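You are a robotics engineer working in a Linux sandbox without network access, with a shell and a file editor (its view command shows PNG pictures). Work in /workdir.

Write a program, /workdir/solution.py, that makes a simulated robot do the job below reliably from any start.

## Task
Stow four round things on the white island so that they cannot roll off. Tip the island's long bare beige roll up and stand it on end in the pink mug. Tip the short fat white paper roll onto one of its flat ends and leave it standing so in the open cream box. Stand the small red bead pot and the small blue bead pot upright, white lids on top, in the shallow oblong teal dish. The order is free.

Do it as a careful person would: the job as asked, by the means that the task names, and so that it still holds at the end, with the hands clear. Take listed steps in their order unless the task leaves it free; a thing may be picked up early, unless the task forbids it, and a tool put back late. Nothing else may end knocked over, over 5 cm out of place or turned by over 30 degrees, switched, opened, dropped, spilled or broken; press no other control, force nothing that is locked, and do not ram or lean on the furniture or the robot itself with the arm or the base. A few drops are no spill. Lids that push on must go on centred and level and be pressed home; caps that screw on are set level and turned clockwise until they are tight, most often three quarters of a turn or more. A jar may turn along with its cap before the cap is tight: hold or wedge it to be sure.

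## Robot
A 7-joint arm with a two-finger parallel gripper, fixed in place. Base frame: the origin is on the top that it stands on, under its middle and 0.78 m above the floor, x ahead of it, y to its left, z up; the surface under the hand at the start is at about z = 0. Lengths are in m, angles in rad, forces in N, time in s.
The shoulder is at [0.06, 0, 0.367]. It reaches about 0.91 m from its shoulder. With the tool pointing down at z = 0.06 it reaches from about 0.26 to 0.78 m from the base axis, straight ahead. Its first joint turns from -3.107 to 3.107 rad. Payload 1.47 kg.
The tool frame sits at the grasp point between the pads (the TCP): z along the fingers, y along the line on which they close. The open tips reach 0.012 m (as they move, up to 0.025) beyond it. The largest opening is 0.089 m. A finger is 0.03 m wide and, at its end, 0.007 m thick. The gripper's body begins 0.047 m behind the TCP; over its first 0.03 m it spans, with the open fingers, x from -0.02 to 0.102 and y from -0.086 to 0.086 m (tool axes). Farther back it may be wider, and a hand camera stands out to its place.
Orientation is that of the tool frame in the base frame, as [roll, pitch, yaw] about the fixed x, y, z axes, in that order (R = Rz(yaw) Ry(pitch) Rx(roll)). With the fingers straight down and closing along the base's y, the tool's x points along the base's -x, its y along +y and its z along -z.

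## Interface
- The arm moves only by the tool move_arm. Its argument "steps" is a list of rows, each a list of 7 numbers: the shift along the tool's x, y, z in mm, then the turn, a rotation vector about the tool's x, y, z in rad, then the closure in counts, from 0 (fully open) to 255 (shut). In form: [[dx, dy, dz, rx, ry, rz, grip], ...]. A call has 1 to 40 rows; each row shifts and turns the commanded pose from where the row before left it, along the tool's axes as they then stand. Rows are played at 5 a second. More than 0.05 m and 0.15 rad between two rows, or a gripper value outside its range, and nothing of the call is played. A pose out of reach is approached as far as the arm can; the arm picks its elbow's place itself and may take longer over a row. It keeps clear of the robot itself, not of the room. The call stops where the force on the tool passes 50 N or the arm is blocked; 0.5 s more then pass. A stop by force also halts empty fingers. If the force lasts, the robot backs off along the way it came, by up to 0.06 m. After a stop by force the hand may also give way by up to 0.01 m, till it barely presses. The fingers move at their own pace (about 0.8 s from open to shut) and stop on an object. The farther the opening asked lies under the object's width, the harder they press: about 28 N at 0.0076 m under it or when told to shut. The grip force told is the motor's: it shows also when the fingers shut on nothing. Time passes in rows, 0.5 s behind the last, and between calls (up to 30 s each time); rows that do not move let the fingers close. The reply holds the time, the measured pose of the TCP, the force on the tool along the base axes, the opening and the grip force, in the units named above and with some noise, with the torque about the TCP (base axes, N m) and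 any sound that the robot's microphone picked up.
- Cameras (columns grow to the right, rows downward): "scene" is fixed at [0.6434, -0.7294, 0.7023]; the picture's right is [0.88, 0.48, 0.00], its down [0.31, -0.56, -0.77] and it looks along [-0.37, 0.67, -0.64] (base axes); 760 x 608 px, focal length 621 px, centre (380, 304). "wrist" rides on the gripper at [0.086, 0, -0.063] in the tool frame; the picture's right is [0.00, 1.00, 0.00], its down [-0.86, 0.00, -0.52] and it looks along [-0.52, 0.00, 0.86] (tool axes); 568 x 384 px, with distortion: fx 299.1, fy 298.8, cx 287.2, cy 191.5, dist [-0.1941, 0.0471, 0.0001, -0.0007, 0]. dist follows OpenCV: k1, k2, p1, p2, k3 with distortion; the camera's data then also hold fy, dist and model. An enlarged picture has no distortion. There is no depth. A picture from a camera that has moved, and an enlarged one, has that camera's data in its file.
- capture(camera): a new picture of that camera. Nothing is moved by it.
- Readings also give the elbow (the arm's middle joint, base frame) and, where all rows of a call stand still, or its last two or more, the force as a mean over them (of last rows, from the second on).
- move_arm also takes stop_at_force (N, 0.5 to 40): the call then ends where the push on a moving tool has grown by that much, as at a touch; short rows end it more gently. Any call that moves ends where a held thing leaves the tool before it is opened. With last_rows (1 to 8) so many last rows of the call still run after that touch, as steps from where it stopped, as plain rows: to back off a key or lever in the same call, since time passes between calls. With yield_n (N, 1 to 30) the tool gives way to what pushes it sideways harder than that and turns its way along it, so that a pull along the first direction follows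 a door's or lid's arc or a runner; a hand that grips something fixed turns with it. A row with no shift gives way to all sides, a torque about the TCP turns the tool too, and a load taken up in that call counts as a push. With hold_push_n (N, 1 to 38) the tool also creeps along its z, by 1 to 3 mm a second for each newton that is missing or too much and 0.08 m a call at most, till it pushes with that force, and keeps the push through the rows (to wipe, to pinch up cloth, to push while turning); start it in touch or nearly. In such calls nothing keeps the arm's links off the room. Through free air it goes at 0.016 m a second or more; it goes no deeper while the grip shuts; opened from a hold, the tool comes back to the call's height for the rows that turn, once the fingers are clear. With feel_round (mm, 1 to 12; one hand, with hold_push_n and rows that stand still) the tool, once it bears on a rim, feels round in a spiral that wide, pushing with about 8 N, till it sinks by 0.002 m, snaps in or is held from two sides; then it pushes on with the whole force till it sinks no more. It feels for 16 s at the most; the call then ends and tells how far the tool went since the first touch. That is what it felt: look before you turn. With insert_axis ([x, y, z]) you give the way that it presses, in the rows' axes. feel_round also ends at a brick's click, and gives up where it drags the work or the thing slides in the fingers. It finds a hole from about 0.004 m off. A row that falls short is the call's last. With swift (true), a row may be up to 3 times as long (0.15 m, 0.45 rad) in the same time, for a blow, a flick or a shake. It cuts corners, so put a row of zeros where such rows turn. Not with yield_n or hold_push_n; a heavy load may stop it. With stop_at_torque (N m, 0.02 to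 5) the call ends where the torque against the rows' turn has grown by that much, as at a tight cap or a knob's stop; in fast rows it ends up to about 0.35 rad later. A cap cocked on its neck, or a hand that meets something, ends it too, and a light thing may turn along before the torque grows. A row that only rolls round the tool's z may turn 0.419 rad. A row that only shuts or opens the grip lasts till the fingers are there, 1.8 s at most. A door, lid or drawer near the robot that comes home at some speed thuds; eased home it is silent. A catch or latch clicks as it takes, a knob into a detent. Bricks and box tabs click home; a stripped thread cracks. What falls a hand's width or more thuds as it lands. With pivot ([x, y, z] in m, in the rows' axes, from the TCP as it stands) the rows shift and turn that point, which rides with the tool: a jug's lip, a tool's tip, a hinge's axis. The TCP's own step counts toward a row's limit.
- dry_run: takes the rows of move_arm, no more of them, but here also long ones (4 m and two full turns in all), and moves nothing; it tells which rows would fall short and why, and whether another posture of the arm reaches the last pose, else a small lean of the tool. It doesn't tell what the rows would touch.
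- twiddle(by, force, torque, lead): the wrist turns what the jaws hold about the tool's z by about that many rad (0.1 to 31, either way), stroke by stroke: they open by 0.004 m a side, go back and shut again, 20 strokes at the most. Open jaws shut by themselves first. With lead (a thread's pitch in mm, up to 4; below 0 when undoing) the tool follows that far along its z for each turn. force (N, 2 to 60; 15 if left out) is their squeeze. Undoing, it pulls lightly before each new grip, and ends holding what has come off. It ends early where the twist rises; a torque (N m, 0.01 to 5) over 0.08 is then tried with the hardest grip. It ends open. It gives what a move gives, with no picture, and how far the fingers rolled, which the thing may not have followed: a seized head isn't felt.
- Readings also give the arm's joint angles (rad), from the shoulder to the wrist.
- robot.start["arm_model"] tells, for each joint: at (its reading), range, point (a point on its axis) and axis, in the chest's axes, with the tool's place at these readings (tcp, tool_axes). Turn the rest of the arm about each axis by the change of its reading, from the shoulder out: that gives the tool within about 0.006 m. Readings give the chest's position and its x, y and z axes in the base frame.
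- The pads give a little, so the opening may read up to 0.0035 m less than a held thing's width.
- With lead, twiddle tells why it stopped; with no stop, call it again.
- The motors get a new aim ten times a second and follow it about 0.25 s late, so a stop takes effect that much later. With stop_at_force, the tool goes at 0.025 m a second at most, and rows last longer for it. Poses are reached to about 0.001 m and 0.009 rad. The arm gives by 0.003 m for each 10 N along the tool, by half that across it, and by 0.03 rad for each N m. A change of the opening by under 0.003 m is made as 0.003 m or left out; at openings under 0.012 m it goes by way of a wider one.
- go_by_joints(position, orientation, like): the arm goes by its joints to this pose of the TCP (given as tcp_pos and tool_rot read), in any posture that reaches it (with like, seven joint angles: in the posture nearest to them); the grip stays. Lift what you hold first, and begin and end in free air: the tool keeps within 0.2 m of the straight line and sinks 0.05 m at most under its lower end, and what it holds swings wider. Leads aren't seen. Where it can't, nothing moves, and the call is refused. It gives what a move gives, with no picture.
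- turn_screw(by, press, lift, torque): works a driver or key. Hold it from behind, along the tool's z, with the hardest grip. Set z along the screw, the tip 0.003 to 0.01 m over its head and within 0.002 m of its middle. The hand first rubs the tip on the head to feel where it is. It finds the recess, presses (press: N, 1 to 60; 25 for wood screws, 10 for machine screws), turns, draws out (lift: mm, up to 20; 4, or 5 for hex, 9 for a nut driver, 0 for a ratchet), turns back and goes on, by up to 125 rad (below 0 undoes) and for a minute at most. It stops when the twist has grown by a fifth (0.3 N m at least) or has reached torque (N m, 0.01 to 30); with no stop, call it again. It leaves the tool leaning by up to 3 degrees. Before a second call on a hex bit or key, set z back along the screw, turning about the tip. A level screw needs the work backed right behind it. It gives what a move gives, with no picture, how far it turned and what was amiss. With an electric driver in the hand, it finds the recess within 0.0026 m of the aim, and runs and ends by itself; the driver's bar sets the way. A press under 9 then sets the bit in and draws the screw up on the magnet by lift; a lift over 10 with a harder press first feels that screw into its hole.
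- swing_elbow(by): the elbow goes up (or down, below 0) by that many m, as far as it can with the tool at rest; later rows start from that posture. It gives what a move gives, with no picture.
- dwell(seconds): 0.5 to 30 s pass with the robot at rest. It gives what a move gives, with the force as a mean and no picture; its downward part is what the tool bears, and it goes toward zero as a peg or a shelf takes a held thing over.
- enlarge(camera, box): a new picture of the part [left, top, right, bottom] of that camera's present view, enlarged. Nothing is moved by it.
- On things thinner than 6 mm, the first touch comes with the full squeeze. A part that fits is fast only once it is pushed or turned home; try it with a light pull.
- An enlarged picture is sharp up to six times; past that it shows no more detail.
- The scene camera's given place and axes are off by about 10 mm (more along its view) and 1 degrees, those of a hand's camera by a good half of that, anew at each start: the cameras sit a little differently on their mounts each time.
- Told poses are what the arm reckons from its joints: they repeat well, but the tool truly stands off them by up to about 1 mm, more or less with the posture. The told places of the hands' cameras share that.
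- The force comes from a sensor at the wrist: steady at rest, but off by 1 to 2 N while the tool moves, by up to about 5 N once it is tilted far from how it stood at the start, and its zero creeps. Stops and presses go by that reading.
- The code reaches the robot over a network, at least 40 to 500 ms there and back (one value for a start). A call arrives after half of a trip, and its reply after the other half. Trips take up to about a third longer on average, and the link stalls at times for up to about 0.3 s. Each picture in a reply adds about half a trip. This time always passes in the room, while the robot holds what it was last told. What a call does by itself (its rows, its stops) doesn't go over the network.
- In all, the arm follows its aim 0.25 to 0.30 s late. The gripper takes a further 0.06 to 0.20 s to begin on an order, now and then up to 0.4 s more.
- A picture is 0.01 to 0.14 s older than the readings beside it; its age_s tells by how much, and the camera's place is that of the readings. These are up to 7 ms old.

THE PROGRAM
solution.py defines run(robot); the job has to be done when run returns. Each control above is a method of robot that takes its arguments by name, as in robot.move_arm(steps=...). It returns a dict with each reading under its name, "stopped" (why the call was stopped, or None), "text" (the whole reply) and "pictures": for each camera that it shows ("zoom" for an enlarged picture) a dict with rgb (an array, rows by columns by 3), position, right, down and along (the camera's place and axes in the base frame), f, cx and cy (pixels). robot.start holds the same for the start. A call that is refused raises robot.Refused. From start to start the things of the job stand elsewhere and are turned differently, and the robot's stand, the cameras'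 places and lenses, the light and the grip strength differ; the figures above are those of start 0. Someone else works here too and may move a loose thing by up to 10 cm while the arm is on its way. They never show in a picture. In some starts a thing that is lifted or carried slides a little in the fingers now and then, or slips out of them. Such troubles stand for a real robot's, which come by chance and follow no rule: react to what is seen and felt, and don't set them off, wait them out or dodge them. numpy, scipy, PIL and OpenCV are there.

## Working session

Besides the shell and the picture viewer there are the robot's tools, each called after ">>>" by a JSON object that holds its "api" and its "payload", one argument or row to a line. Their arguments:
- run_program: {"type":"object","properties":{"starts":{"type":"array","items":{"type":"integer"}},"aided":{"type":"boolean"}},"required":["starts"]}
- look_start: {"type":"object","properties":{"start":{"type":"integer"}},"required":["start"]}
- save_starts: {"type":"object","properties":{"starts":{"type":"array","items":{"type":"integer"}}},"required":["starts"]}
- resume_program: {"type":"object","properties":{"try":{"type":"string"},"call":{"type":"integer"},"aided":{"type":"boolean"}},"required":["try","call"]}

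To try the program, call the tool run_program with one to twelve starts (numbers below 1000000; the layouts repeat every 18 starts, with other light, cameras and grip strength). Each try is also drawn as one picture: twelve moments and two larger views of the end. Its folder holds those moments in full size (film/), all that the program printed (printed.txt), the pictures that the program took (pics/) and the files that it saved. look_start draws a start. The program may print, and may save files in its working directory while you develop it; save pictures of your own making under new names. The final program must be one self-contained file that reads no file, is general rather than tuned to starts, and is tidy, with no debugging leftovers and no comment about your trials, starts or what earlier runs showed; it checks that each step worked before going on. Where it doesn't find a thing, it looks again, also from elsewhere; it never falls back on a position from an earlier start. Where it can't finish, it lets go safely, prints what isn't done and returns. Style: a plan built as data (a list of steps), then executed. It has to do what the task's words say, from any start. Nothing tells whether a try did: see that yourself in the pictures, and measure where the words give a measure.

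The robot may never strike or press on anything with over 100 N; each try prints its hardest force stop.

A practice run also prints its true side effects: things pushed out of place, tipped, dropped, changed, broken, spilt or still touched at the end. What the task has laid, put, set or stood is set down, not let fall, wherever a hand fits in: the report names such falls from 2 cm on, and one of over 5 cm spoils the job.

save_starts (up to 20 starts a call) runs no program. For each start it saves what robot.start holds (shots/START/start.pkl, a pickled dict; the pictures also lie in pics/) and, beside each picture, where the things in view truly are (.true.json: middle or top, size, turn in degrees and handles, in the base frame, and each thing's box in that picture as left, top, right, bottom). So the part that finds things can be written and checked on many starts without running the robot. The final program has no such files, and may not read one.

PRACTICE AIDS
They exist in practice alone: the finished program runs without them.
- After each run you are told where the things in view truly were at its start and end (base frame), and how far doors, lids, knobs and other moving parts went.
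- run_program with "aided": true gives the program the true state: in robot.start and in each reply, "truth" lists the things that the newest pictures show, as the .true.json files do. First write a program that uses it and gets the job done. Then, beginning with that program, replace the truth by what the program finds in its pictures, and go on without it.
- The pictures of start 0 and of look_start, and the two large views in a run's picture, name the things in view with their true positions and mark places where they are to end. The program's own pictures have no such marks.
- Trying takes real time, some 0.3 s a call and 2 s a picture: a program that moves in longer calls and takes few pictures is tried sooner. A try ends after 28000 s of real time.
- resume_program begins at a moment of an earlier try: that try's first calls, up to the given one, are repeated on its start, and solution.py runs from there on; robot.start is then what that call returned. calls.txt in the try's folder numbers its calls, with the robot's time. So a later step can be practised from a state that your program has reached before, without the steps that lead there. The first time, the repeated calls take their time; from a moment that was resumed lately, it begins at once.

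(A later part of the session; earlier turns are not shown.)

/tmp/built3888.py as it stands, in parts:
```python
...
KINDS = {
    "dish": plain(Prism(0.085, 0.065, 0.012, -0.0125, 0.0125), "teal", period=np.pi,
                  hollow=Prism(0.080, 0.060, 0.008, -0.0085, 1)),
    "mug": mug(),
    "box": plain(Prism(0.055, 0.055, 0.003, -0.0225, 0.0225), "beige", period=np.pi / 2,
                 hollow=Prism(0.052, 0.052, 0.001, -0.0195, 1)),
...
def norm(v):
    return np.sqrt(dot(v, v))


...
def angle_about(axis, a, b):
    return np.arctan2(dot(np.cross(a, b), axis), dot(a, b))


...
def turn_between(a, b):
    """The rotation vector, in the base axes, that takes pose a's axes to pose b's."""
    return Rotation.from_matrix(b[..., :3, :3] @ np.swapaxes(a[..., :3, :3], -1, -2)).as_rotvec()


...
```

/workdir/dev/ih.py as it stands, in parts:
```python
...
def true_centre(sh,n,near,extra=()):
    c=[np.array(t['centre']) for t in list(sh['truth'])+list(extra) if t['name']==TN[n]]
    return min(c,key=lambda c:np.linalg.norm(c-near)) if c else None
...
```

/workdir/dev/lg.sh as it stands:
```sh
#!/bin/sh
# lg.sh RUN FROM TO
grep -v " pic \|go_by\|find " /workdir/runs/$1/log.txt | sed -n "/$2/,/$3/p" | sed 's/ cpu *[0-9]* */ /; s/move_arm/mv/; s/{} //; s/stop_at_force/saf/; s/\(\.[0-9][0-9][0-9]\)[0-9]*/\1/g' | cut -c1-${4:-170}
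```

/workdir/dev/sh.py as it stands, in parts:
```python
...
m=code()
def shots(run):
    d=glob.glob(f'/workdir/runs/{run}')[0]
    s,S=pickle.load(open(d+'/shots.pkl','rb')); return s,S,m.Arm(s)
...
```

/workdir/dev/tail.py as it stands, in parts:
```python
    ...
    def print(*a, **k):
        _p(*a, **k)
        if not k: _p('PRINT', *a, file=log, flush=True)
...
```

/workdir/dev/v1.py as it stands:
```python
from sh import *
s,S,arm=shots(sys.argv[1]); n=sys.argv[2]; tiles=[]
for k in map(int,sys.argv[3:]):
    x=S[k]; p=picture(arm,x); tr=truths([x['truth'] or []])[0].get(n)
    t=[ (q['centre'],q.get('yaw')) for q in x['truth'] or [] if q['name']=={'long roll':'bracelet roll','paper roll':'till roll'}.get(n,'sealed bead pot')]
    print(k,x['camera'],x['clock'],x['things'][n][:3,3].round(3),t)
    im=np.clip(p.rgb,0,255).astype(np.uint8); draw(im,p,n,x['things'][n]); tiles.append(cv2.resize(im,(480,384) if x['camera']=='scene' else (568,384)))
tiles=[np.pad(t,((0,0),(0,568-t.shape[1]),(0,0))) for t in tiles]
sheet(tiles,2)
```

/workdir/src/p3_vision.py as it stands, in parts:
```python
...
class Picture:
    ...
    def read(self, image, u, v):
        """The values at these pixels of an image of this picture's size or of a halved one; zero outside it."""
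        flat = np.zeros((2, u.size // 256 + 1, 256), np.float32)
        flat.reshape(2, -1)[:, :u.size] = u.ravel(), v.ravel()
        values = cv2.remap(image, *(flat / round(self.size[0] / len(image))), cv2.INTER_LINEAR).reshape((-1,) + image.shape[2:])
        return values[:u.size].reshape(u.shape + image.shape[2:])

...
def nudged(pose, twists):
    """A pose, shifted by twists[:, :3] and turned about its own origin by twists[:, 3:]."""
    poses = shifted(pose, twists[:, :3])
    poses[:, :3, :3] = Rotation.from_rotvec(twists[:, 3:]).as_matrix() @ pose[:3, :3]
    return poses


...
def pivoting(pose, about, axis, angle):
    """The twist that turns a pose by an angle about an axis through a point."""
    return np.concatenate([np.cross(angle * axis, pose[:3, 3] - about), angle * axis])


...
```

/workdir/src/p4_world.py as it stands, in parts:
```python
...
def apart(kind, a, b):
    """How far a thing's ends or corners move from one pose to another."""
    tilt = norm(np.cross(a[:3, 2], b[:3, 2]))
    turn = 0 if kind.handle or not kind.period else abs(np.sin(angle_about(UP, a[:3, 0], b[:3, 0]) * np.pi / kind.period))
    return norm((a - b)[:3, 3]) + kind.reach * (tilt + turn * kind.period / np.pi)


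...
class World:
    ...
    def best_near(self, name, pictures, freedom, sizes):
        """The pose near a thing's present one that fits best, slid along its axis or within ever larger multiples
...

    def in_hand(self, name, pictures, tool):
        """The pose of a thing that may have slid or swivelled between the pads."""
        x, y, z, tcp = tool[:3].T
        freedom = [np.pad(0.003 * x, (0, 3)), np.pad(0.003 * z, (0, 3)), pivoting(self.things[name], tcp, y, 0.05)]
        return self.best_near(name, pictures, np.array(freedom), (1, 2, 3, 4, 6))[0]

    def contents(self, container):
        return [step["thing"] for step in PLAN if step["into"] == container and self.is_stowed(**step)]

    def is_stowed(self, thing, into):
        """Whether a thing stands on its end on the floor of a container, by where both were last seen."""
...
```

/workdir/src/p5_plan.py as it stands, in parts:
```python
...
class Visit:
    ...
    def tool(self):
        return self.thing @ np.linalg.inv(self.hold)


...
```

```bash
cd /workdir && dev/lg.sh 015_start26 "plan long" "carry_out long" 190; dev/lg.sh 015_start20 "plan long" "carry_out long" 150 | grep -v " mv [0-9] tcp.*gap [.0-9]* *$" | head -12; grep -n "left the tool" runs/015_start20/log.txt | cut -c1-200; grep -B3 "left the tool" runs/015_start20/log.txt | cut -c1-150
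```

```text
 212.8 plan long roll
      take cost 0.5 tcp [0.093, -0.21, 0.035] z[-0.12, 0.17, -0.98] hold [0.059, 0.0, 0.015] z[-1.0, 0.0, 0.0]
      leave cost 0.1 tcp [0.035, 0.348, 0.201] z[-1.0, 0.0, 0.0] hold [0.059, 0.0, 0.015] z[-1.0, 0.0, 0.0]
 212.8 mv 1 tcp [0.275, 0.207, 0.122] F [2.0, 1.3, -0.1] gap 0.069   
 222.6 recheck long roll True d[1, 3, 0] a0.2 fit 0.75 w0.9 -> fit 0.84 w0.9
 222.6 mv 1 tcp [0.106, -0.223, 0.123] F [0.6, 0.0, 0.2] gap 0.069   
 224.6 mv 18 {'saf': 5} tcp [0.096, -0.206, 0.036] F [0.8, -0.3, 0.2] gap 0.069   
 228.9 mv 1 tcp [0.095, -0.206, 0.036] F [0.6, -0.1, 0.2] gap 0.041   
 231.8 mv 2 tcp [0.094, -0.207, 0.05] F [0.7, -0.1, -0.4] gap 0.041   
 232.9 mv 2 tcp [0.094, -0.208, 0.066] F [0.8, -0.3, -0.1] gap 0.041   
 234.0 mv 7 tcp [0.096, -0.206, 0.115] F [0.8, -0.1, -0.6] gap 0.041   
 236.1 best_near long roll d[-1, -1, 3] a0.3 fit 0.69 w0.3 -> 0.799 [0.044, -0.238, 0.104] z[0.83, 0.55, -0.01]
 247.2 best_near long roll d[2, 0, -6] a0.0 fit 0.27 w0.2 -> 0.690 [0.026, 0.349, 0.267] z[-0.02, 0.0, 1.0]
 247.2 recheck mug None d[0, 0, 0] a0.0 fit 0.50 w0.0 -> fit 0.50 w0.0
 247.2 mv 2 tcp [0.031, 0.348, 0.342] F [2.4, 1.9, -1.1] gap 0.041   
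 249.9 mv 25 {'saf': 4} tcp [0.031, 0.348, 0.222] F [2.7, 2.2, -0.3] gap 0.041   
 256.4 mv 38 {'saf': 3} tcp [0.031, 0.348, 0.209] F [2.5, 1.8, 0.6] gap 0.041 stopped in row 15: FORCE  
 260.1 best_near long roll d[0, 0, 0] a0.0 fit 0.63 w0.3 -> 0.630 [0.02, 0.348, 0.142] z[0.0, 0.0, 1.0]
 260.1 rests long roll True dz 0.1
 260.1 mv 1 tcp [0.031, 0.348, 0.209] F [2.1, 2.0, -0.1] gap 0.06   
 263.0 mv 18 {'saf': 8} tcp [0.12, 0.348, 0.207] F [2.1, 1.8, 0.1] gap 0.06   
 267.4 best_near long roll d[-10, 0, 1] a0.5 fit 0.33 w0.7 -> 0.731 [0.01, 0.348, 0.143] z[-0.01, 0.01, 1.0]
 267.4 carry_out long roll stowed=True
 229.4 plan long roll
      take cost 0.3 tcp [-0.008, 0.471, 0.035] z[-0.03, 0.17, -0.98] hold [0.026, 0.0, 0.019] z[-0.98, 0.0, -0.17]
      leave cost 0.1 tcp [0.361, 0.401, 0.171] z[-0.7, 0.7, -0.17] hold [0.026, 0.0, 0.019] z[-0.98, 0.0, -0.17]
 239.1 recheck long roll True d[0, -1, 0] a0.0 fit 0.94 w1.2 -> fit 0.96 w1.2
 241.2 mv 19 {'saf': 5} tcp [-0.007, 0.47, 0.036] F [-0.5, 0.1, 0.1] gap 0.069   
 249.8 mv 2 tcp [-0.006, 0.472, 0.069] F [-0.4, -1.3, 4.9] gap 0.0 stopped in row 2: the held thing left the tool  
PRINT long roll: it has slipped out of the fingers
 264.2 best_near long roll d[0, 0, 0] a0.0 fit 0.92 w5.0 -> 0.919 [-0.006, 0.498, 0.021] z[-0.16, 0.99, 0.0]
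 264.2 plan long roll
      take cost 0.3 tcp [-0.006, 0.5, 0.035] z[-0.03, 0.17, -0.98] hold [0.005, 0.0, 0.014] z[0.98, 0.0, -0.17]
      leave cost 0.3 tcp [0.363, 0.404, 0.14] z[-0.85, 0.49, -0.17] hold [0.005, 0.0, 0.014] z[0.98, 0.0, -0.17]
 272.0 recheck long roll True d[0, 3, 0] a0.1 fit 0.78 w1.2 -> fit 0.92 w1.2
210: 249.8 cpu   59    move_arm 2 {} tcp [-0.006, 0.472, 0.069] F [-0.4, -1.3, 4.9] gap 0.0 stopped in row 2: the held thing left the tool  
 245.7 cpu   58    pic 56 wrist ['take']
 245.7 cpu   59    move_arm 1 {} tcp [-0.007, 0.469, 0.036] F [-0.6, 0.0, -0.1] gap 0.0414   
 248.6 cpu   59    move_arm 2 {} tcp [-0.008, 0.469, 0.05] F [-0.5, 0.2, -0.8] gap 0.0414   
 249.8 cpu   59    move_arm 2 {} tcp [-0.006, 0.472, 0.069] F [-0.4, -1.3, 4.9] gap 0.0 stopped in row 2: the held thing left the tool  
```

View /workdir/runs/015_start26/film.png

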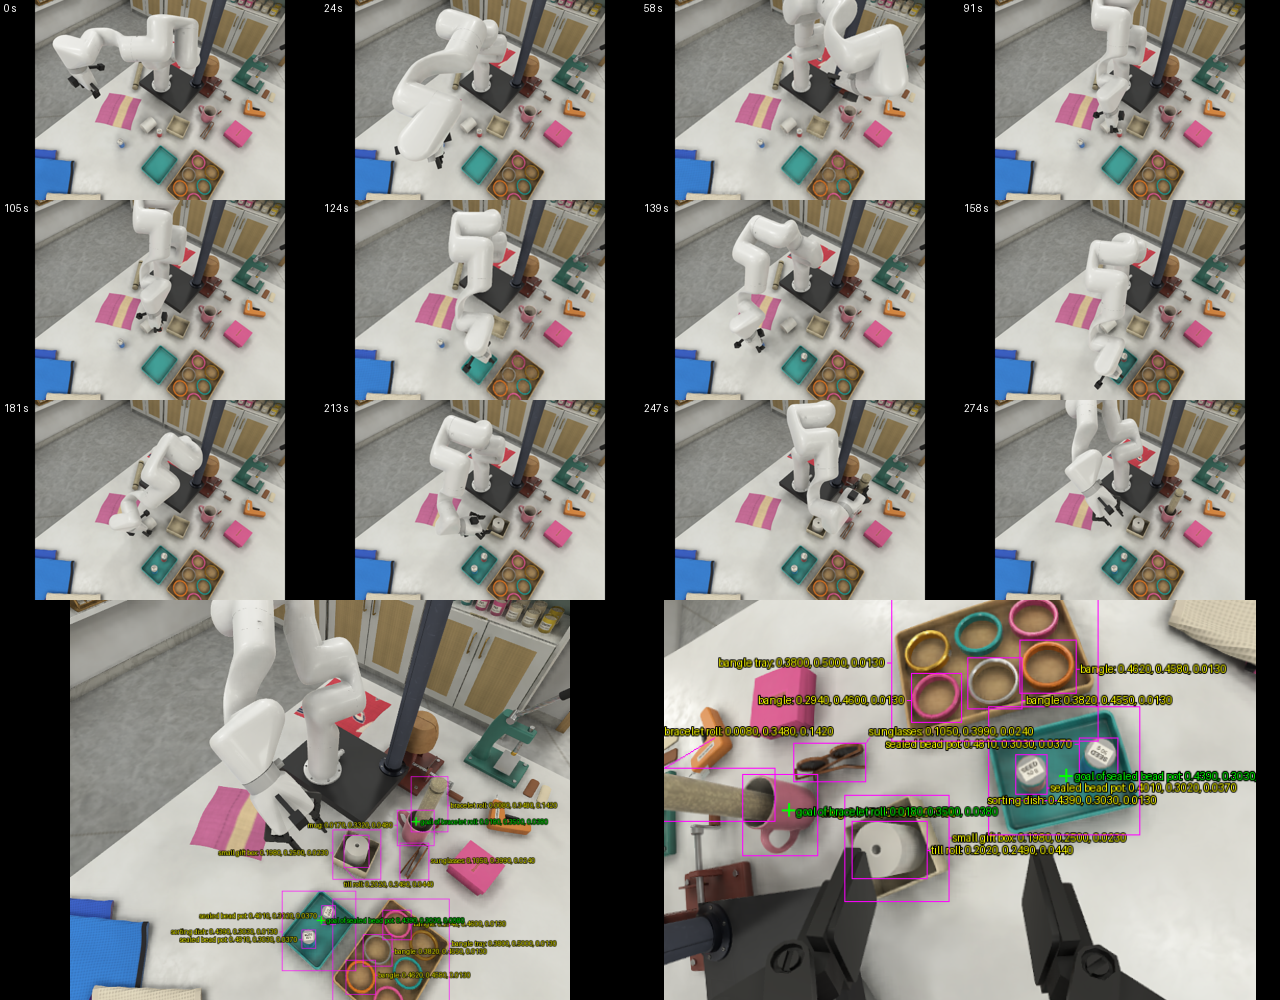

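```bash
cd /workdir/dev && cat > sl.py <<'EOF'
from ih import *
import glob,collections
E=collections.defaultdict(list)
for d in sorted(sum([glob.glob(f'/workdir/runs/{r}_*/shots.pkl') for r in sys.argv[1:]],[])):
    run=d.split('/')[-2]; s,S,arm=shots(run); first=None; line=''
    for k,sh in enumerate(S):
        if sh['camera']!='wrist': continue
        if not sh['held']: first=None; continue
        n=sh['held']; tool=sh['pose']; T=sh['things'][n]; c=true_centre(sh,n,T[:3,3],S[k-1]['truth'] or [])
        if c is None: continue
        loc=(c-tool[:3,3])@tool[:3,:3]; hold=np.linalg.inv(tool)@T; ax=hold[:3,2]; cr=np.cross([0,1,0],ax)
        f=lambda v:np.array([v@ax,v@cr,v[1]])*1000
        if first is None: first=loc; nom=hold; E[n[-4:]+n[:4]*('roll' in n),'nom'].append(f(hold[:3,3]-loc)); continue
        if np.linalg.norm(loc-first)>0.003: line+=f" [{n} pic{k} slid {f(loc-first).round().astype(int)} est {f(hold[:3,3]-nom[:3,3]).round().astype(int)} {'R' if 'rests' in sh['where'] else ''}]"
        elif 'rests' in sh['where']:
            E[n[-4:]+n[:4]*('roll' in n),'est'].append(np.append(f(hold[:3,3]-loc),np.degrees(m.angle_about(m.NORTH,nom[:3,2],ax))))
    if line: print(run,line)
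for k,v in sorted(E.items()): v=np.abs(v); print(k,len(v),'med',np.median(v,0).round(1),'90%',np.percentile(v,90,0).round(1),'max',v.max(0).round(1))
EOF
python3 sl.py 011 013 014 015
```

```text
011_start5  [red pot pic18 slid [-2 -1 -1] est [0 0 0] ]
013_start11  [blue pot pic30 slid [-4  0  0] est [-1 -3  0] ] [blue pot pic32 slid [-5 -1  0] est [-2  1  0] ] [blue pot pic34 slid [-4 -1  0] est [-2  1  0] R] [long roll pic62 slid [ 0 -8 -2] est [-1 -2  0] ] [long roll pic64 slid [ 0 -8 -2] est [ -3 -10   0] R]
014_start15  [blue pot pic36 slid [-5  1  0] est [0 0 0] ] [blue pot pic38 slid [-5  2 -1] est [0 0 0] ] [blue pot pic40 slid [-5  3 -1] est [0 0 0] R]
015_start17  [paper roll pic42 slid [-2 -3  1] est [-2 -3  0] ] [paper roll pic44 slid [-2 -3  1] est [-4 -3  0] R]
015_start20  [paper roll pic48 slid [-1  2  2] est [-4 -2  0] ]
015_start26  [long roll pic54 slid [-5  4  1] est [-1 -3  0] ] [long roll pic56 slid [-4  4  1] est [-7 -5  0] R]
(' pot', 'est') 42 med [0.7 1.3 0.4 0.7] 90% [2.9 3.3 0.9 2.6] max [ 7.2 21.   1.5  6.1]
(' pot', 'nom') 44 med [0.3 0.7 0.4] 90% [0.9 2.  0.9] max [20.   2.8  1.1]
('rolllong', 'est') 19 med [2.4 1.1 0.3 0.3] 90% [5.4 5.1 0.7 1.8] max [8.6 6.9 1.  2.7]
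('rolllong', 'nom') 23 med [1.  0.3 0.4] 90% [3.7 0.7 1.2] max [60.1  3.4  2.4]
('rollpape', 'est') 20 med [1.2 1.2 0.4 0.9] 90% [2.3 3.4 0.8 2.8] max [4.1 4.2 1.1 9.1]
('rollpape', 'nom') 21 med [1.3 0.3 0.3] 90% [2.5 0.8 1. ] max [2.6 0.9 1.5]
```

```bash
cd /workdir && python3 - <<'EOF'
p='src/p4_world.py'; s=open(p).read()
old=s[s.index("    def in_hand("):s.index("    def contents(")]
new='''    def in_hand(self, name, pictures, tool):
        """The pose of a thing that may have slid or swivelled between the pads. The hand's camera tells depth
        poorly, so small changes are believed only in part."""
        (x, y, z, tcp), old = tool[:3].T, self.things[name]
        freedom = np.array([np.pad(0.003 * x, (0, 3)), np.pad(0.003 * z, (0, 3)), pivoting(old, tcp, y, 0.05)])
        seen = self.best_near(name, pictures, freedom, (1, 2, 3, 4, 6))[0]
        belief = 1 - 1 / (1 + (apart(KINDS[name], old, seen) / 0.008) ** 2)
        return nudged(old, belief * np.hstack([(seen - old)[:3, 3], turn_between(old, seen)])[None])[0]

'''
s=s.replace(old,new); open(p,'w').write(s)
EOF
cd dev; sed -i 's/if first is None: first=loc; nom=hold;/if first is None and np.linalg.norm(hold[:3,3]-loc)>0.006: line+=f" [{n} pic{k} NOM {f(hold[:3,3]-loc).round()}]"\n        if first is None: first=loc; nom=hold;/' sl.py; python3 sl.py 011 013 014 015 | grep NOM
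```

```text
014_start15  [blue pot pic28 NOM [20.  1. -0.]] [blue pot pic36 slid [-5  1  0] est [0 0 0] ] [blue pot pic38 slid [-5  2 -1] est [0 0 0] ] [blue pot pic40 slid [-5  3 -1] est [0 0 0] R]
014_start8  [long roll pic52 NOM [-60.   0.   1.]]
015_start20  [red pot pic22 NOM [13. -0. -0.]] [blue pot pic34 NOM [ 8. -0.  0.]] [paper roll pic48 slid [-1  2  2] est [-4 -2  0] ]
```

```bash
cd /workdir/dev && ./lg.sh 014_start15 "plan blue" "carry_out blue" 170 | grep -v " mv [0-9] tcp"; python3 v1.py 014_start15 "blue pot" 25 26 27 28 29 30
```

```text
 114.9 plan blue pot
      take cost 0.2 tcp [0.734, -0.436, 0.06] z[0.56, -0.32, -0.77] hold [-0.012, 0.0, 0.026] z[0.64, 0.0, -0.77]
      leave cost 0.4 tcp [0.871, -0.164, 0.064] z[0.64, -0.0, -0.77] hold [-0.012, 0.0, 0.026] z[0.64, 0.0, -0.77]
 119.6 recheck blue pot True d[0, 0, 0] a0.0 fit 0.54 w1.1 -> fit 0.54 w1.1
 121.2 mv 18 {'saf': 5} tcp [0.734, -0.436, 0.059] F [-0.1, 0.0, 0.4] gap 0.062   
 131.9 best_near blue pot d[0, 0, 0] a0.0 fit 0.15 w0.1 -> None [0.74, -0.439, 0.112] z[0.0, -0.0, 1.0]
 133.8 best_near blue pot d[0, 0, 0] a0.0 fit 0.14 w0.1 -> None [0.878, -0.165, 0.092] z[0.0, 0.0, 1.0]
 133.8 recheck dish True d[1, -1, 0] a0.0 fit 0.69 w0.8 -> fit 0.70 w0.8
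 135.6 mv 9 {'saf': 4} tcp [0.872, -0.164, 0.087] F [-0.1, 0.1, 0.5] gap 0.035 stopped in row 9: FORCE  
 138.0 rests blue pot False dz 23.2
 140.5 best_near blue pot d[0, 0, 0] a0.0 fit 0.13 w0.1 -> None [0.879, -0.164, 0.091] z[-0.0, 0.0, 1.0]
 140.5 recheck dish True d[0, 0, 0] a0.0 fit 0.70 w0.9 -> fit 0.70 w0.9
 142.2 mv 9 {'saf': 4} tcp [0.871, -0.165, 0.087] F [0.5, -0.1, 0.4] gap 0.035 stopped in row 9: FORCE  
 144.5 rests blue pot False dz 23.0
 147.0 best_near blue pot d[0, 0, 0] a0.0 fit 0.16 w0.1 -> None [0.879, -0.164, 0.092] z[-0.0, -0.0, 1.0]
 147.0 recheck dish True d[1, -2, 0] a0.0 fit 0.72 w0.9 -> fit 0.71 w0.9
 148.6 mv 9 {'saf': 4} tcp [0.873, -0.168, 0.091] F [0.4, -0.3, 0.3] gap 0.035 stopped in row 8: FORCE  
 150.8 rests blue pot False dz 27.7
 153.1 best_near blue pot d[0, 0, 0] a0.0 fit 0.04 w0.1 -> None [0.878, -0.164, 0.091] z[0.01, -0.0, 1.0]
 153.1 recheck dish True d[-1, 3, 0] a0.0 fit 0.70 w0.9 -> fit 0.70 w0.9
 154.7 mv 9 {'saf': 4} tcp [0.872, -0.164, 0.091] F [0.1, 0.0, -0.1] gap 0.035 stopped in row 8: FORCE  
 156.9 rests blue pot False dz 27.5
 159.3 best_near blue pot d[0, 0, 0] a0.0 fit 0.04 w0.1 -> None [0.878, -0.164, 0.092] z[-0.0, -0.0, 1.0]
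 159.3 recheck dish True d[0, 0, 0] a0.0 fit 0.70 w0.8 -> fit 0.70 w0.8
 160.9 mv 9 {'saf': 4} tcp [0.871, -0.164, 0.09] F [0.1, 0.0, -0.3] gap 0.035 stopped in row 8: FORCE  
 163.1 best_near blue pot d[0, 0, 0] a0.0 fit 0.05 w0.1 -> None [0.879, -0.165, 0.063] z[0.0, 0.0, 1.0]
 163.1 rests blue pot True dz 26.9
 164.9 mv 18 {'saf': 8} tcp [0.813, -0.164, 0.159] F [0.0, -0.3, -0.3] gap 0.053   
 169.3 best_near blue pot d[2, 0, 2] a6.3 fit 0.59 w0.7 -> 0.785 [0.88, -0.165, 0.038] z[-0.1, -0.03, 0.99]
 169.3 carry_out blue pot stowed=True
25 scene 125.4 [ 0.74  -0.44   0.032] [([0.801, -0.18, 0.037], -11.0), ([0.74, -0.439, 0.032], -18.0)]
26 wrist 125.4 [ 0.74  -0.44   0.032] [([0.801, -0.18, 0.037], -11.0), ([0.74, -0.439, 0.032], -18.0)]
27 scene 131.9 [ 0.74  -0.439  0.112] [([0.801, -0.18, 0.037], -11.0), ([0.741, -0.44, 0.092], -19.0)]
28 wrist 131.9 [ 0.74  -0.439  0.112] [([0.801, -0.18, 0.037], -11.0), ([0.741, -0.44, 0.092], -19.0)]
29 scene 133.8 [ 0.878 -0.165  0.092] [([0.801, -0.18, 0.037], -11.0), ([0.879, -0.164, 0.072], 11.0)]
30 wrist 133.8 [ 0.878 -0.165  0.092] [([0.801, -0.18, 0.037], -11.0), ([0.879, -0.164, 0.071], 11.0)]
```

View /workdir/pics/w.png

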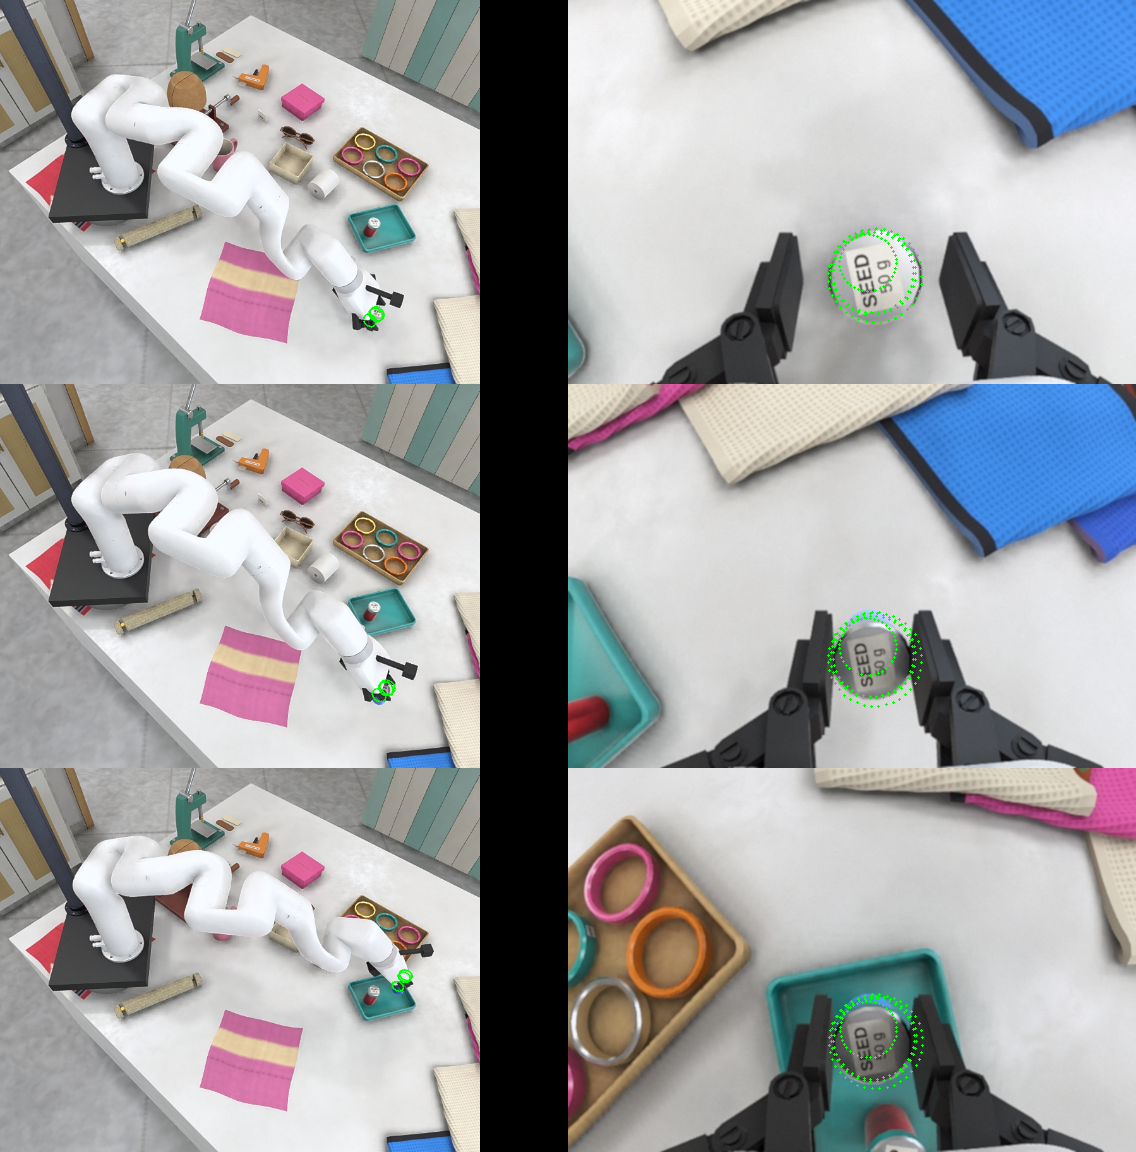

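```bash
cd /workdir && wc -l src/*.py && cat src/p1_base.py && cat src/p7_job.py
```

```text
  211 src/p1_base.py
  420 src/p2_arm.py
  386 src/p3_vision.py
  252 src/p4_world.py
  256 src/p5_plan.py
  115 src/p6_eyes.py
  211 src/p7_job.py
 1851 total
"""Stows four round things: the long roll in the mug, the paper roll in the box, two bead pots in the dish.

The things are found by fitting their shapes to the pictures of both cameras, which also calibrates the
cameras. Whatever else stands on the island is carved out of the same pictures as a height map. Each step
of PLAN is then planned against that model, carried out, and checked in new pictures.
Lengths are in m and angles in rad; a pose is a 4 x 4 matrix in the base frame.
"""
from copy import copy
from dataclasses import dataclass, replace
from functools import cache, cached_property

import cv2
import numpy as np
from scipy import ndimage
from scipy.optimize import least_squares
from scipy.spatial.transform import Rotation

# ---------------------------------------------------------------------------------------------- the job

PLAN = [
    {"thing": "red pot", "into": "dish"},
    {"thing": "blue pot", "into": "dish"},
    {"thing": "paper roll", "into": "box"},
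    {"thing": "long roll", "into": "mug"},
]


@dataclass(frozen=True)
class Prism:
    """A rounded rectangle, drawn out along its own z from low to high."""
    half_x: float
    half_y: float
    corner: float
    low: float
    high: float
    shift_x: float = 0.0

    def distance(self, points):
        x = np.abs(points[..., 0] - self.shift_x) - self.half_x + self.corner
        y = np.abs(points[..., 1]) - self.half_y + self.corner
        side = np.hypot(np.maximum(x, 0), np.maximum(y, 0)) + np.minimum(np.maximum(x, y), 0) - self.corner
        end = np.maximum(self.low - points[..., 2], points[..., 2] - self.high)
        return np.hypot(np.maximum(side, 0), np.maximum(end, 0)) + np.minimum(np.maximum(side, end), 0)

    @cache
    def outline(self, count):
        """Evenly spaced points round the rectangle, anticlockwise, and their outward normals."""
        angles = (np.arange(360) + 0.5) * np.pi / 180
        normals = np.column_stack([np.cos(angles), np.sin(angles)])
        points = np.sign(normals) * [self.half_x - self.corner, self.half_y - self.corner] + self.corner * normals
        gone = np.cumsum(norm(points - np.roll(points, 1, axis=0)))
        at = (np.arange(count) + 0.5) * gone[-1] / count
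        points, normals = (np.column_stack([np.interp(at, gone, c, period=gone[-1]) for c in v.T])
                           for v in (points, normals))
        return points + [self.shift_x, 0], normals


def cylinder(radius, low, high):
    return Prism(radius, radius, radius, low, high)


@dataclass(frozen=True)
class Part:
    """A part of a thing as a camera sees it: the colours of its side and ends (None where they don't show)."""
    shape: Prism
    side: str = None
    bottom: str = None
    top: str = None
    edged: bool = True


@dataclass(frozen=True)
class Kind:
    """A thing's shape about its own middle, with z along the axis that is upright when it is stowed.
    A turn about z by period leaves it as it was; a period of 0 means that any turn does."""
    body: Prism
    parts: tuple
    period: float = 0.0
    hollow: Prism = None
    handle: Prism = None
    has_lid: bool = False

    @property
    def reach(self):
        return float(np.linalg.norm([self.body.half_x, self.body.half_y, self.body.high]))

    @property
    def colours(self):
        return {colour for part in self.parts for colour in (part.side, part.bottom, part.top) if colour}

    @property
    def search_step(self):
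        return float(np.clip(0.15 * self.reach, 0.008, 0.014))

    def distance(self, points):
        d = self.body.distance(points)
        if self.handle:
            d = np.minimum(d, self.handle.distance(points))
        return np.maximum(d, -self.hollow.distance(points)) if self.hollow else d


def plain(body, colour, *details, **options):
    return Kind(body, (Part(body, colour, colour, colour), *details), **options)


def bead_pot(colour):
    parts = (Part(cylinder(0.0163, -0.031, 0.021), colour, colour),
             Part(cylinder(0.0173, 0.021, 0.032), "grey", top="grey"))
    return Kind(cylinder(0.018, -0.032, 0.032), parts, has_lid=True)


def mug():
    parts = (Part(cylinder(0.037, -0.0475, 0.0475), "pink", top="grey"),
             Part(Prism(0.005, 0.005, 0.005, -0.010, 0.028, 0.069), "pink", top="pink", edged=False))
    return Kind(cylinder(0.039, -0.0475, 0.0475), parts, 2 * np.pi, cylinder(0.034, -0.0405, 1),
                Prism(0.021, 0.009, 0.004, -0.03, 0.04, 0.057))


KINDS = {
    "dish": plain(Prism(0.085, 0.065, 0.012, -0.0125, 0.0125), "teal", period=np.pi,
                  hollow=Prism(0.080, 0.060, 0.008, -0.0085, 1)),
    "mug": mug(),
    "box": plain(Prism(0.055, 0.055, 0.003, -0.0225, 0.0225), "beige", period=np.pi / 2,
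                 hollow=Prism(0.052, 0.052, 0.001, -0.0195, 1)),
    "red pot": bead_pot("red"),
    "blue pot": bead_pot("blue"),
    "long roll": plain(cylinder(0.021, -0.135, 0.135), "beige",
                       *(Part(cylinder(0.018, z - 0.002, z + 0.002), "dark", edged=False) for z in (-0.112, 0.112))),
    "paper roll": plain(cylinder(0.033, -0.040, 0.040), "white",
                        Part(cylinder(0.005, -0.040, 0.040), bottom="dark", top="dark", edged=False)),
}


class Trouble(Exception):
    """A part of a step did not work."""


class Impasse(Trouble):
    """A step cannot be done as things stand."""


# ---------------------------------------------------------------------------------------------- geometry

EAST, NORTH, UP = np.eye(3)


def dot(a, b):
    return np.einsum("...i,...i->...", a, b)


def norm(v):
    return np.sqrt(dot(v, v))


def unit(v):
    return v / np.maximum(norm(v), 1e-12)[..., None]


def turned(v, axis, angle):
    """Turns v about an axis that is square to it."""
    angle = np.asarray(angle)[..., None]
    return np.cos(angle) * v + np.sin(angle) * np.cross(axis, v)


def angle_about(axis, a, b):
    return np.arctan2(dot(np.cross(a, b), axis), dot(a, b))


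def wrapped(angle):
    return (angle + np.pi) % (2 * np.pi) - np.pi


def pose_of(origin, x, z):
    """The pose(s) with this origin and z axis, and an x axis as near to x as can be."""
    origin, x, z = np.broadcast_arrays(np.asarray(origin, float), x, z)
    z = unit(z)
    y = unit(np.cross(z, x))
    pose = np.zeros(origin.shape[:-1] + (4, 4))
    pose[..., :3, :] = np.stack([np.cross(y, z), y, z, origin], axis=-1)
    pose[..., 3, 3] = 1
    return pose


def shifted(pose, by):
    by = np.asarray(by, float)
    out = np.broadcast_to(pose, np.broadcast_shapes(pose.shape[:-2], by.shape[:-1]) + (4, 4)).copy()
    out[..., :3, 3] += by
    return out


def carried(pose, points):
    """Points given in a pose's axes, in the axes that the pose is given in."""
    return points @ np.swapaxes(pose[..., :3, :3], -1, -2) + pose[..., None, :3, 3]


def turn_between(a, b):
    """The rotation vector, in the base axes, that takes pose a's axes to pose b's."""
    return Rotation.from_matrix(b[..., :3, :3] @ np.swapaxes(a[..., :3, :3], -1, -2)).as_rotvec()


def roll_pitch_yaw(pose):
    yaw = np.arctan2(pose[1, 0], pose[0, 0])
    rest = Rotation.from_rotvec(-yaw * UP).as_matrix() @ pose[:3, :3]
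    return [float(np.arctan2(-rest[1, 2], rest[1, 1])), float(np.arctan2(-rest[2, 0], rest[0, 0])), float(yaw)]


def grid_of(*ranges):
    """All combinations of the given values, as one flat array for each range."""
    return [g.ravel() for g in np.meshgrid(*ranges, indexing="ij")]


# ---------------------------------------------------------------------------------------------- doing the job

ATTEMPTS, ROUNDS = 6, 3
OVERTRAVEL = 0.025


def brought_along(tool, old, new):
    """A tool's pose, moved as a round thing has moved from one pose to another."""
    turn = np.cross(old[:3, 2], new[:3, 2]) * np.sign(old[:3, 2] @ new[:3, 2])
    same = nudged(old, np.hstack([new[:3, 3] - old[:3, 3], turn])[None])[0]
    return same @ np.linalg.inv(old) @ tool


class Job:
    """Carries out the steps of the plan."""

    def __init__(self, robot):
        self.space = Space(Arm(robot.start))
        self.world, self.driver = World(self.space), Driver(robot, self.space)
        self.eyes, self.things, self.rng = Eyes(self.driver, self.world), self.space.things, self.driver.rng
        self.mishaps, self.failed = (Trouble, robot.Refused), []

    @property
    def undone(self):
        return [step for step in PLAN if not self.world.is_stowed(**step)]

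    def carry_out(self, thing, into):
        for _ in range(ATTEMPTS):
            try:
                self.locate(thing, into)
                if self.world.is_stowed(thing, into):
                    return
                for move, details in self.plan(thing, into):
                    move(thing, **details)
            except self.mishaps as mishap:
                print(f"{thing}: {mishap}")
                self.recover(thing)
                if isinstance(mishap, Impasse):
                    return

    def locate(self, *names):
        for name in names:
            if not self.world.knows(name):
                self.eyes.hunt(name)

    def plan(self, name, into):
        """The moves that stow a thing; or else those that bring it to where it can be taken better."""
        holds, costs = holds_for(KINDS[name])
        for target in (into, into, None):
            pick, put = Pick(self.space, name, holds).shun(self.failed), self.site(name, target, holds)
            visits = plan_transfer(self.space, pick, put, costs, self.driver.joints, self.rng)
            if visits:
                return [(self.take, {"visit": visits[0]}), (self.leave, {"into": into, "visit": target and visits[1]})]
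            if target:
                self.eyes.remap([name, into])
                self.locate(name, into)
        visit = plan_drag(self.space, name, self.driver.joints, self.rng)
        if visit is None:
            raise Impasse("the hand finds no way to take it")
        return [(self.drag, {"visit": visit})]

    def site(self, name, into, holds):
        put = stowing_site(self.space, name, into, holds) if into else resting_site(self.world, name, holds, self.rng)
        return put.shun(self.failed)

    def still_serves(self, name, visit, tool):
        """Whether a visit can be made as planned with the tool at a slightly different pose."""
        near = norm((tool - visit.tool)[:3, 3]) < 0.015 and norm(turn_between(tool, visit.tool)) < 0.1
        way_in = backed(tool, np.array([[0], [0.03]]))
        return near and self.space.least_room(way_in, hand_balls(visit.gap), ignore=[name]).min() > 0.001

    def seize(self, name, visit, leeway):
        """Goes to a thing, looks at it from near by and once more between the fingers, and grips it.
        The fingers may stay wider than the thing by the leeway. Gives the tool's pose."""
        driver, kind, planned = self.driver, KINDS[name], self.things[name]
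        driver.grip(visit.gap)
        driver.travel(visit.clear)
        self.eyes.follow(self.eyes.look(), closely=name)
        seen = self.things[name]
        tool = brought_along(visit.tool, planned, seen)
        if not (self.world.knows(name) and self.still_serves(name, visit, tool)):
            raise Trouble("it is not where it was")
        driver.slide(backed(tool))
        if driver.slide(tool, 0.005, stop_at_force=5):
            self.withdraw(visit, "the hand has met something on its way in")
        self.eyes.follow(self.eyes.look())
        if apart(kind, seen, self.things[name]) > 0.012:
            self.withdraw(visit, "it is not between the fingers")
        driver.grip(0)
        if not -0.006 < driver.gap - 2 * kind.body.corner < leeway:
            self.withdraw(visit, "the fingers have not closed on it")
        self.world.doubted.discard(name)
        return tool

    def take(self, name, visit):
        tool = self.seize(name, visit, 0.004)
        self.driver.carry(name, tool @ visit.hold)
        for shift in visit.lift:
            self.driver.slide(shifted(tool, shift), 0.008)

    def drag(self, name, visit):
        tool = self.seize(name, visit, 0.03)
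        self.driver.slide(shifted(tool, visit.lift[-1]), 0.005, stop_at_force=8)
        self.driver.slide(shifted(self.driver.pose, -visit.lift[0]), 0.002, stop_at_force=4)
        self.things[name] = shifted(self.things[name], (self.driver.pose - tool)[:3, 3] * [1, 1, 0])
        self.back_off(visit.gap)
        self.eyes.follow(self.eyes.look(), closely=name)

    def withdraw(self, visit, why):
        self.failed.append(visit.tool)
        self.back_off(visit.gap)
        self.eyes.follow(self.eyes.look())
        raise Trouble(why)

    def back_off(self, gap):
        self.driver.grip(gap)
        self.driver.slide(backed(self.driver.pose), 0.005, stop_at_force=8)

    def look_loaded(self, closely=None):
        """Sees how the held thing sits in the fingers, and where the others are."""
        pictures, name = self.eyes.look(), self.space.held
        self.driver.carry(name, self.world.in_hand(name, pictures, self.driver.pose))
        self.eyes.follow(pictures, closely)

    def aim(self, name, into, visit):
        """The tool's pose that brings the thing, as it is held now, to the spot that is nearest to the planned one."""
        shifts = stowing_spots(self.space, name, into)[0] - visit.thing[:3, 3] if into else np.zeros((1, 3))
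        return shifted(visit.thing, min(shifts, key=norm)) @ np.linalg.inv(self.driver.hold)

    def leave(self, name, into=None, visit=None):
        """Sets the held thing down in a container; or at a free place, if none is named or it can't be reached."""
        driver = self.driver
        self.look_loaded()
        for attempt in range(ATTEMPTS):
            self.locate(into or name)
            if visit is None or not self.still_serves(name, visit, self.aim(name, into, visit)):
                visit = plan_leaving(self.site(name, into, driver.hold[None]), driver.joints, self.rng)
            if visit is None:
                into = None
                continue
            driver.travel(visit.raised)
            self.look_loaded(closely=into)
            tool = self.aim(name, into, visit)
            if not (self.world.knows(into or name) and self.still_serves(name, visit, tool)):
                continue
            driver.slide(shifted(tool, visit.lift[-1]), 0.008)
            if self.lower(name, tool) and self.rests(name, into, visit, 0.012 + 0.005 * attempt):
                self.back_off(visit.gap)
                pictures = self.eyes.look()
                self.world.settle(name, pictures)
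                self.eyes.follow(pictures)
                return
            self.failed.append(visit.tool)
            driver.slide(shifted(driver.pose, (tool[2, 3] + visit.lift[-1, 2] - driver.pose[2, 3]) * UP), 0.008)
        raise Trouble("the hand finds no way to set it down")

    def lower(self, name, tool):
        """Goes down to about this pose, and tells whether the held thing has touched down.
        If it has not, it must sit higher in the fingers than was thought."""
        touched = (self.driver.slide(shifted(tool, 0.012 * UP), 0.005, stop_at_force=4)
                   or self.driver.slide(shifted(tool, -OVERTRAVEL * UP), 0.001, stop_at_force=3))
        if not touched:
            self.driver.carry(name, shifted(self.things[name], OVERTRAVEL * UP))
        return bool(touched)

    def rests(self, name, into, visit, leeway):
        """Whether the held thing has touched down at about the planned height, and is seen to stand as it should."""
        if self.things[name][2, 3] - visit.thing[2, 3] > max(leeway, 0.2 * visit.lift[-1, 2]):
            return False
        self.look_loaded()
        self.things[name][2, 3] = visit.thing[2, 3]
        return not into or self.world.stands_in(name, into)

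    def let_go(self, name):
        """Lowers the held thing where it is till it touches down, and leaves it there."""
        self.driver.slide(shifted(self.driver.pose, -self.things[name][2, 3] * UP), 0.005, stop_at_force=4)
        self.back_off(release_gap(KINDS[name]))
        self.world.doubted.add(name)

    def recover(self, name):
        """Gets the hand empty after a mishap."""
        for remedy in (self.leave, self.let_go):
            try:
                if self.space.held:
                    remedy(name)
            except self.mishaps as mishap:
                print(f"{name}: {mishap}")
        if self.driver.closure == 255 and not self.space.held:
            self.world.doubted.add(name)
            self.things[name] = shifted(self.things[name], (KINDS[name].body.corner - self.things[name][2, 3]) * UP)
            self.driver.grip(OPEN_GAP)

    def inspect(self):
        """Looks at everything from above, with the hand clear."""
        self.eyes.follow(self.eyes.tour(self.world.places, 2))


def run(robot):
    job = Job(robot)
    try:
        job.eyes.survey()
        for _ in range(ROUNDS):
            for step in job.undone:
                job.carry_out(**step)
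            job.inspect()
            if not job.undone:
                break
    except job.mishaps as mishap:
        print(f"stopped: {mishap}")
    for step in job.undone:
        print(f"not done: the {step['thing']} does not stand in the {step['into']}")
```

```bash
cd /workdir && cat src/p6*.py
```

```text
# ---------------------------------------------------------------------------------------------- looking

LARGE_THINGS, SMALL_THINGS = ("dish", "box", "mug", "long roll"), ("red pot", "blue pot", "paper roll")
ALL_WAYS = ("standing", "lying", "upside down")
ALBUM_SIZE = 20


class Eyes:
    """Takes pictures, chooses where to take them from, and brings the model of the island up to date."""

    def __init__(self, driver, world):
        self.driver, self.world, self.space, self.rng = driver, world, world.space, driver.rng
        self.album = [self.picture(camera, driver.reading["pictures"][camera]) for camera in ("scene", "wrist")]
        self.mount = np.linalg.inv(driver.pose) @ self.album[1].told

    def picture(self, camera, data):
        links = self.space.arm.body(self.driver.joints)[1]
        hand = moved_balls(self.driver.pose, hand_balls(self.driver.gap))
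        return Picture(camera, data, np.vstack([links, hand]), self.world.corrections)

    def take(self, camera):
        return self.picture(camera, self.driver.robot.capture(camera=camera)["pictures"][camera])

    def look(self):
        return [self.take("scene"), self.take("wrist")]

    def viewpoints(self, aims, earlier, count=800):
        """Postures from which the hand's camera shows these points; those first that add most to earlier pictures."""
        rng, arm, hand = self.rng, self.space.arm, self.driver.hand
        targets = aims[rng.integers(len(aims), size=count)] + rng.normal(size=(count, 3)) * [0.08, 0.08, 0]
        sides, rights = (turned(EAST, UP, rng.uniform(-np.pi, np.pi, count)) for _ in range(2))
        back = turned(UP, sides, rng.uniform(0.1, 0.75, count))
        cameras = pose_of(targets + back * rng.uniform(0.4, 0.6, (count, 1)), rights, -back)
        tools = cameras @ np.linalg.inv(self.mount)
        good = arm.may_reach(tools) & (self.space.least_room(tools, hand) > 0.07) & (tools[:, 2, 2] < -0.5)
        cameras, tools = cameras[good], tools[good]
        if not good.any():
            return []
        x, y, depth = np.moveaxis(carried(np.linalg.inv(cameras), aims), -1, 0)
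        shown = (np.abs(x) < 0.85 * depth) & (y > -0.55 * depth) & (y < np.where(np.abs(x) < 0.3 * depth, 0.5, 0.15) * depth)
        rays = unit(cameras[:, None, :3, 3] - aims)
        for length in np.arange(0.02, 0.3, 0.02):
            shown &= STAND[0][0].distance(aims + length * rays - STAND[0][1]) > 0.01
        novelty, times = np.full(shown.shape, 0.7), np.ones(len(aims))
        for picture in earlier:
            seen = picture.shows(aims)
            angle = np.arccos(np.clip(dot(rays, unit(picture.pose[:3, 3] - aims)), -1, 1))
            novelty, times = np.where(seen, np.minimum(novelty, angle), novelty), times + seen
        gain = (shown * novelty / times * 0.55 / np.maximum(depth, 0.55)).sum(axis=1)
        q, awkward = arm.postures(tools, self.driver.joints)
        q, score = q[np.arange(len(q)), awkward.argmin(axis=1)], gain / (gain.max() + 1e-9) - 0.5 * awkward.min(axis=1)
        best = [k for k in np.argsort(-score)[:12] if np.isfinite(score[k])]
        return [q[k] for k in best if self.space.arm_room(q[k], hand)[0] > 0.04]

    def tour(self, aims, count, earlier=()):
        """Pictures of some points from several new sides, and then one of the scene."""
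        pictures = []
        for _ in range(count):
            for posture in self.viewpoints(aims, [*earlier, *pictures])[:4]:
                if self.space.route(self.driver.joints, posture, self.driver.hand, self.rng) is not None:
                    self.driver.travel(posture)
                    pictures.append(self.take("wrist"))
                    break
        pictures.append(self.take("scene"))
        self.album = (self.album + pictures)[-ALBUM_SIZE:]
        return pictures

    def survey(self):
        """Finds all things, calibrates the cameras and maps the clutter."""
        world, things = self.world, self.world.things
        glimpses = {name: world.glimpse(name, self.album) for name in KINDS if name != "paper roll"}
        aims = np.array([pose[:3, 3] for pose in glimpses.values() if pose is not None] + [[0.5, 0, 0]])
        self.space.set_clutter(unseen_heights(aims))
        self.driver.slide(shifted(self.driver.pose, max(UNSEEN_NEAR + 0.1 - self.driver.pose[2, 3], 0) * UP))
        for tour in range(4):
            self.tour(aims, 4, self.album)
            for names in (LARGE_THINGS, SMALL_THINGS):
                for name in names:
                    world.seek(name, [picture for picture in self.album if world.trusts(picture)])
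                world.calibrate(self.album)
            missing = [name for name in KINDS if name not in things]
            if tour and not missing:
                break
            aims = np.vstack([world.places, places_near((0.35, 0), 0.55, 0.22)]) if missing else world.places
        world.map_clutter(self.album)

    def remap(self, names):
        """Looks round some things from further sides, and maps the clutter anew."""
        places = np.array([self.world.things[name][:3, 3] for name in names])
        aims = (places[:, None] + turned(0.08 * EAST, UP, np.arange(4) * np.pi / 2)).reshape(-1, 3)
        self.follow(self.tour(aims, 3, self.album))
        self.world.map_clutter(self.album, places)

    def follow(self, pictures, closely=None):
        """Checks all things against new pictures."""
        for name in self.world.things:
            shown = None if name == self.space.held else self.world.recheck(name, pictures, name == closely)
            if shown is not None:
                (self.world.doubted.discard if shown else self.world.doubted.add)(name)

    def hunt(self, name):
        """Looks for a thing that is not where it was: first near that place, then all over."""
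        world, pictures = self.world, []
        last = world.things[name][:3, 3] * [1, 1, 0] if name in world.things else 0.5 * EAST
        for radius, step, count in ((0.2, 0.13, 2), (0.5, 0.25, 3), (2 * WORK_RADIUS, 0.3, 4)):
            pictures += self.tour(np.vstack([last, places_near(last, radius, step)]), count, pictures)
            pose = world.find(name, pictures, ["standing"] if KINDS[name].hollow else ALL_WAYS, last, radius + 0.1)
            if pose is not None:
                world.things[name] = pose
                pictures += self.tour(pose[None, :3, 3], 2, pictures)
            if name in world.things and world.settle(name, pictures):
                world.doubted.discard(name)
                self.follow(pictures)
                return
        raise Impasse(f"the {name} is nowhere to be seen")
```

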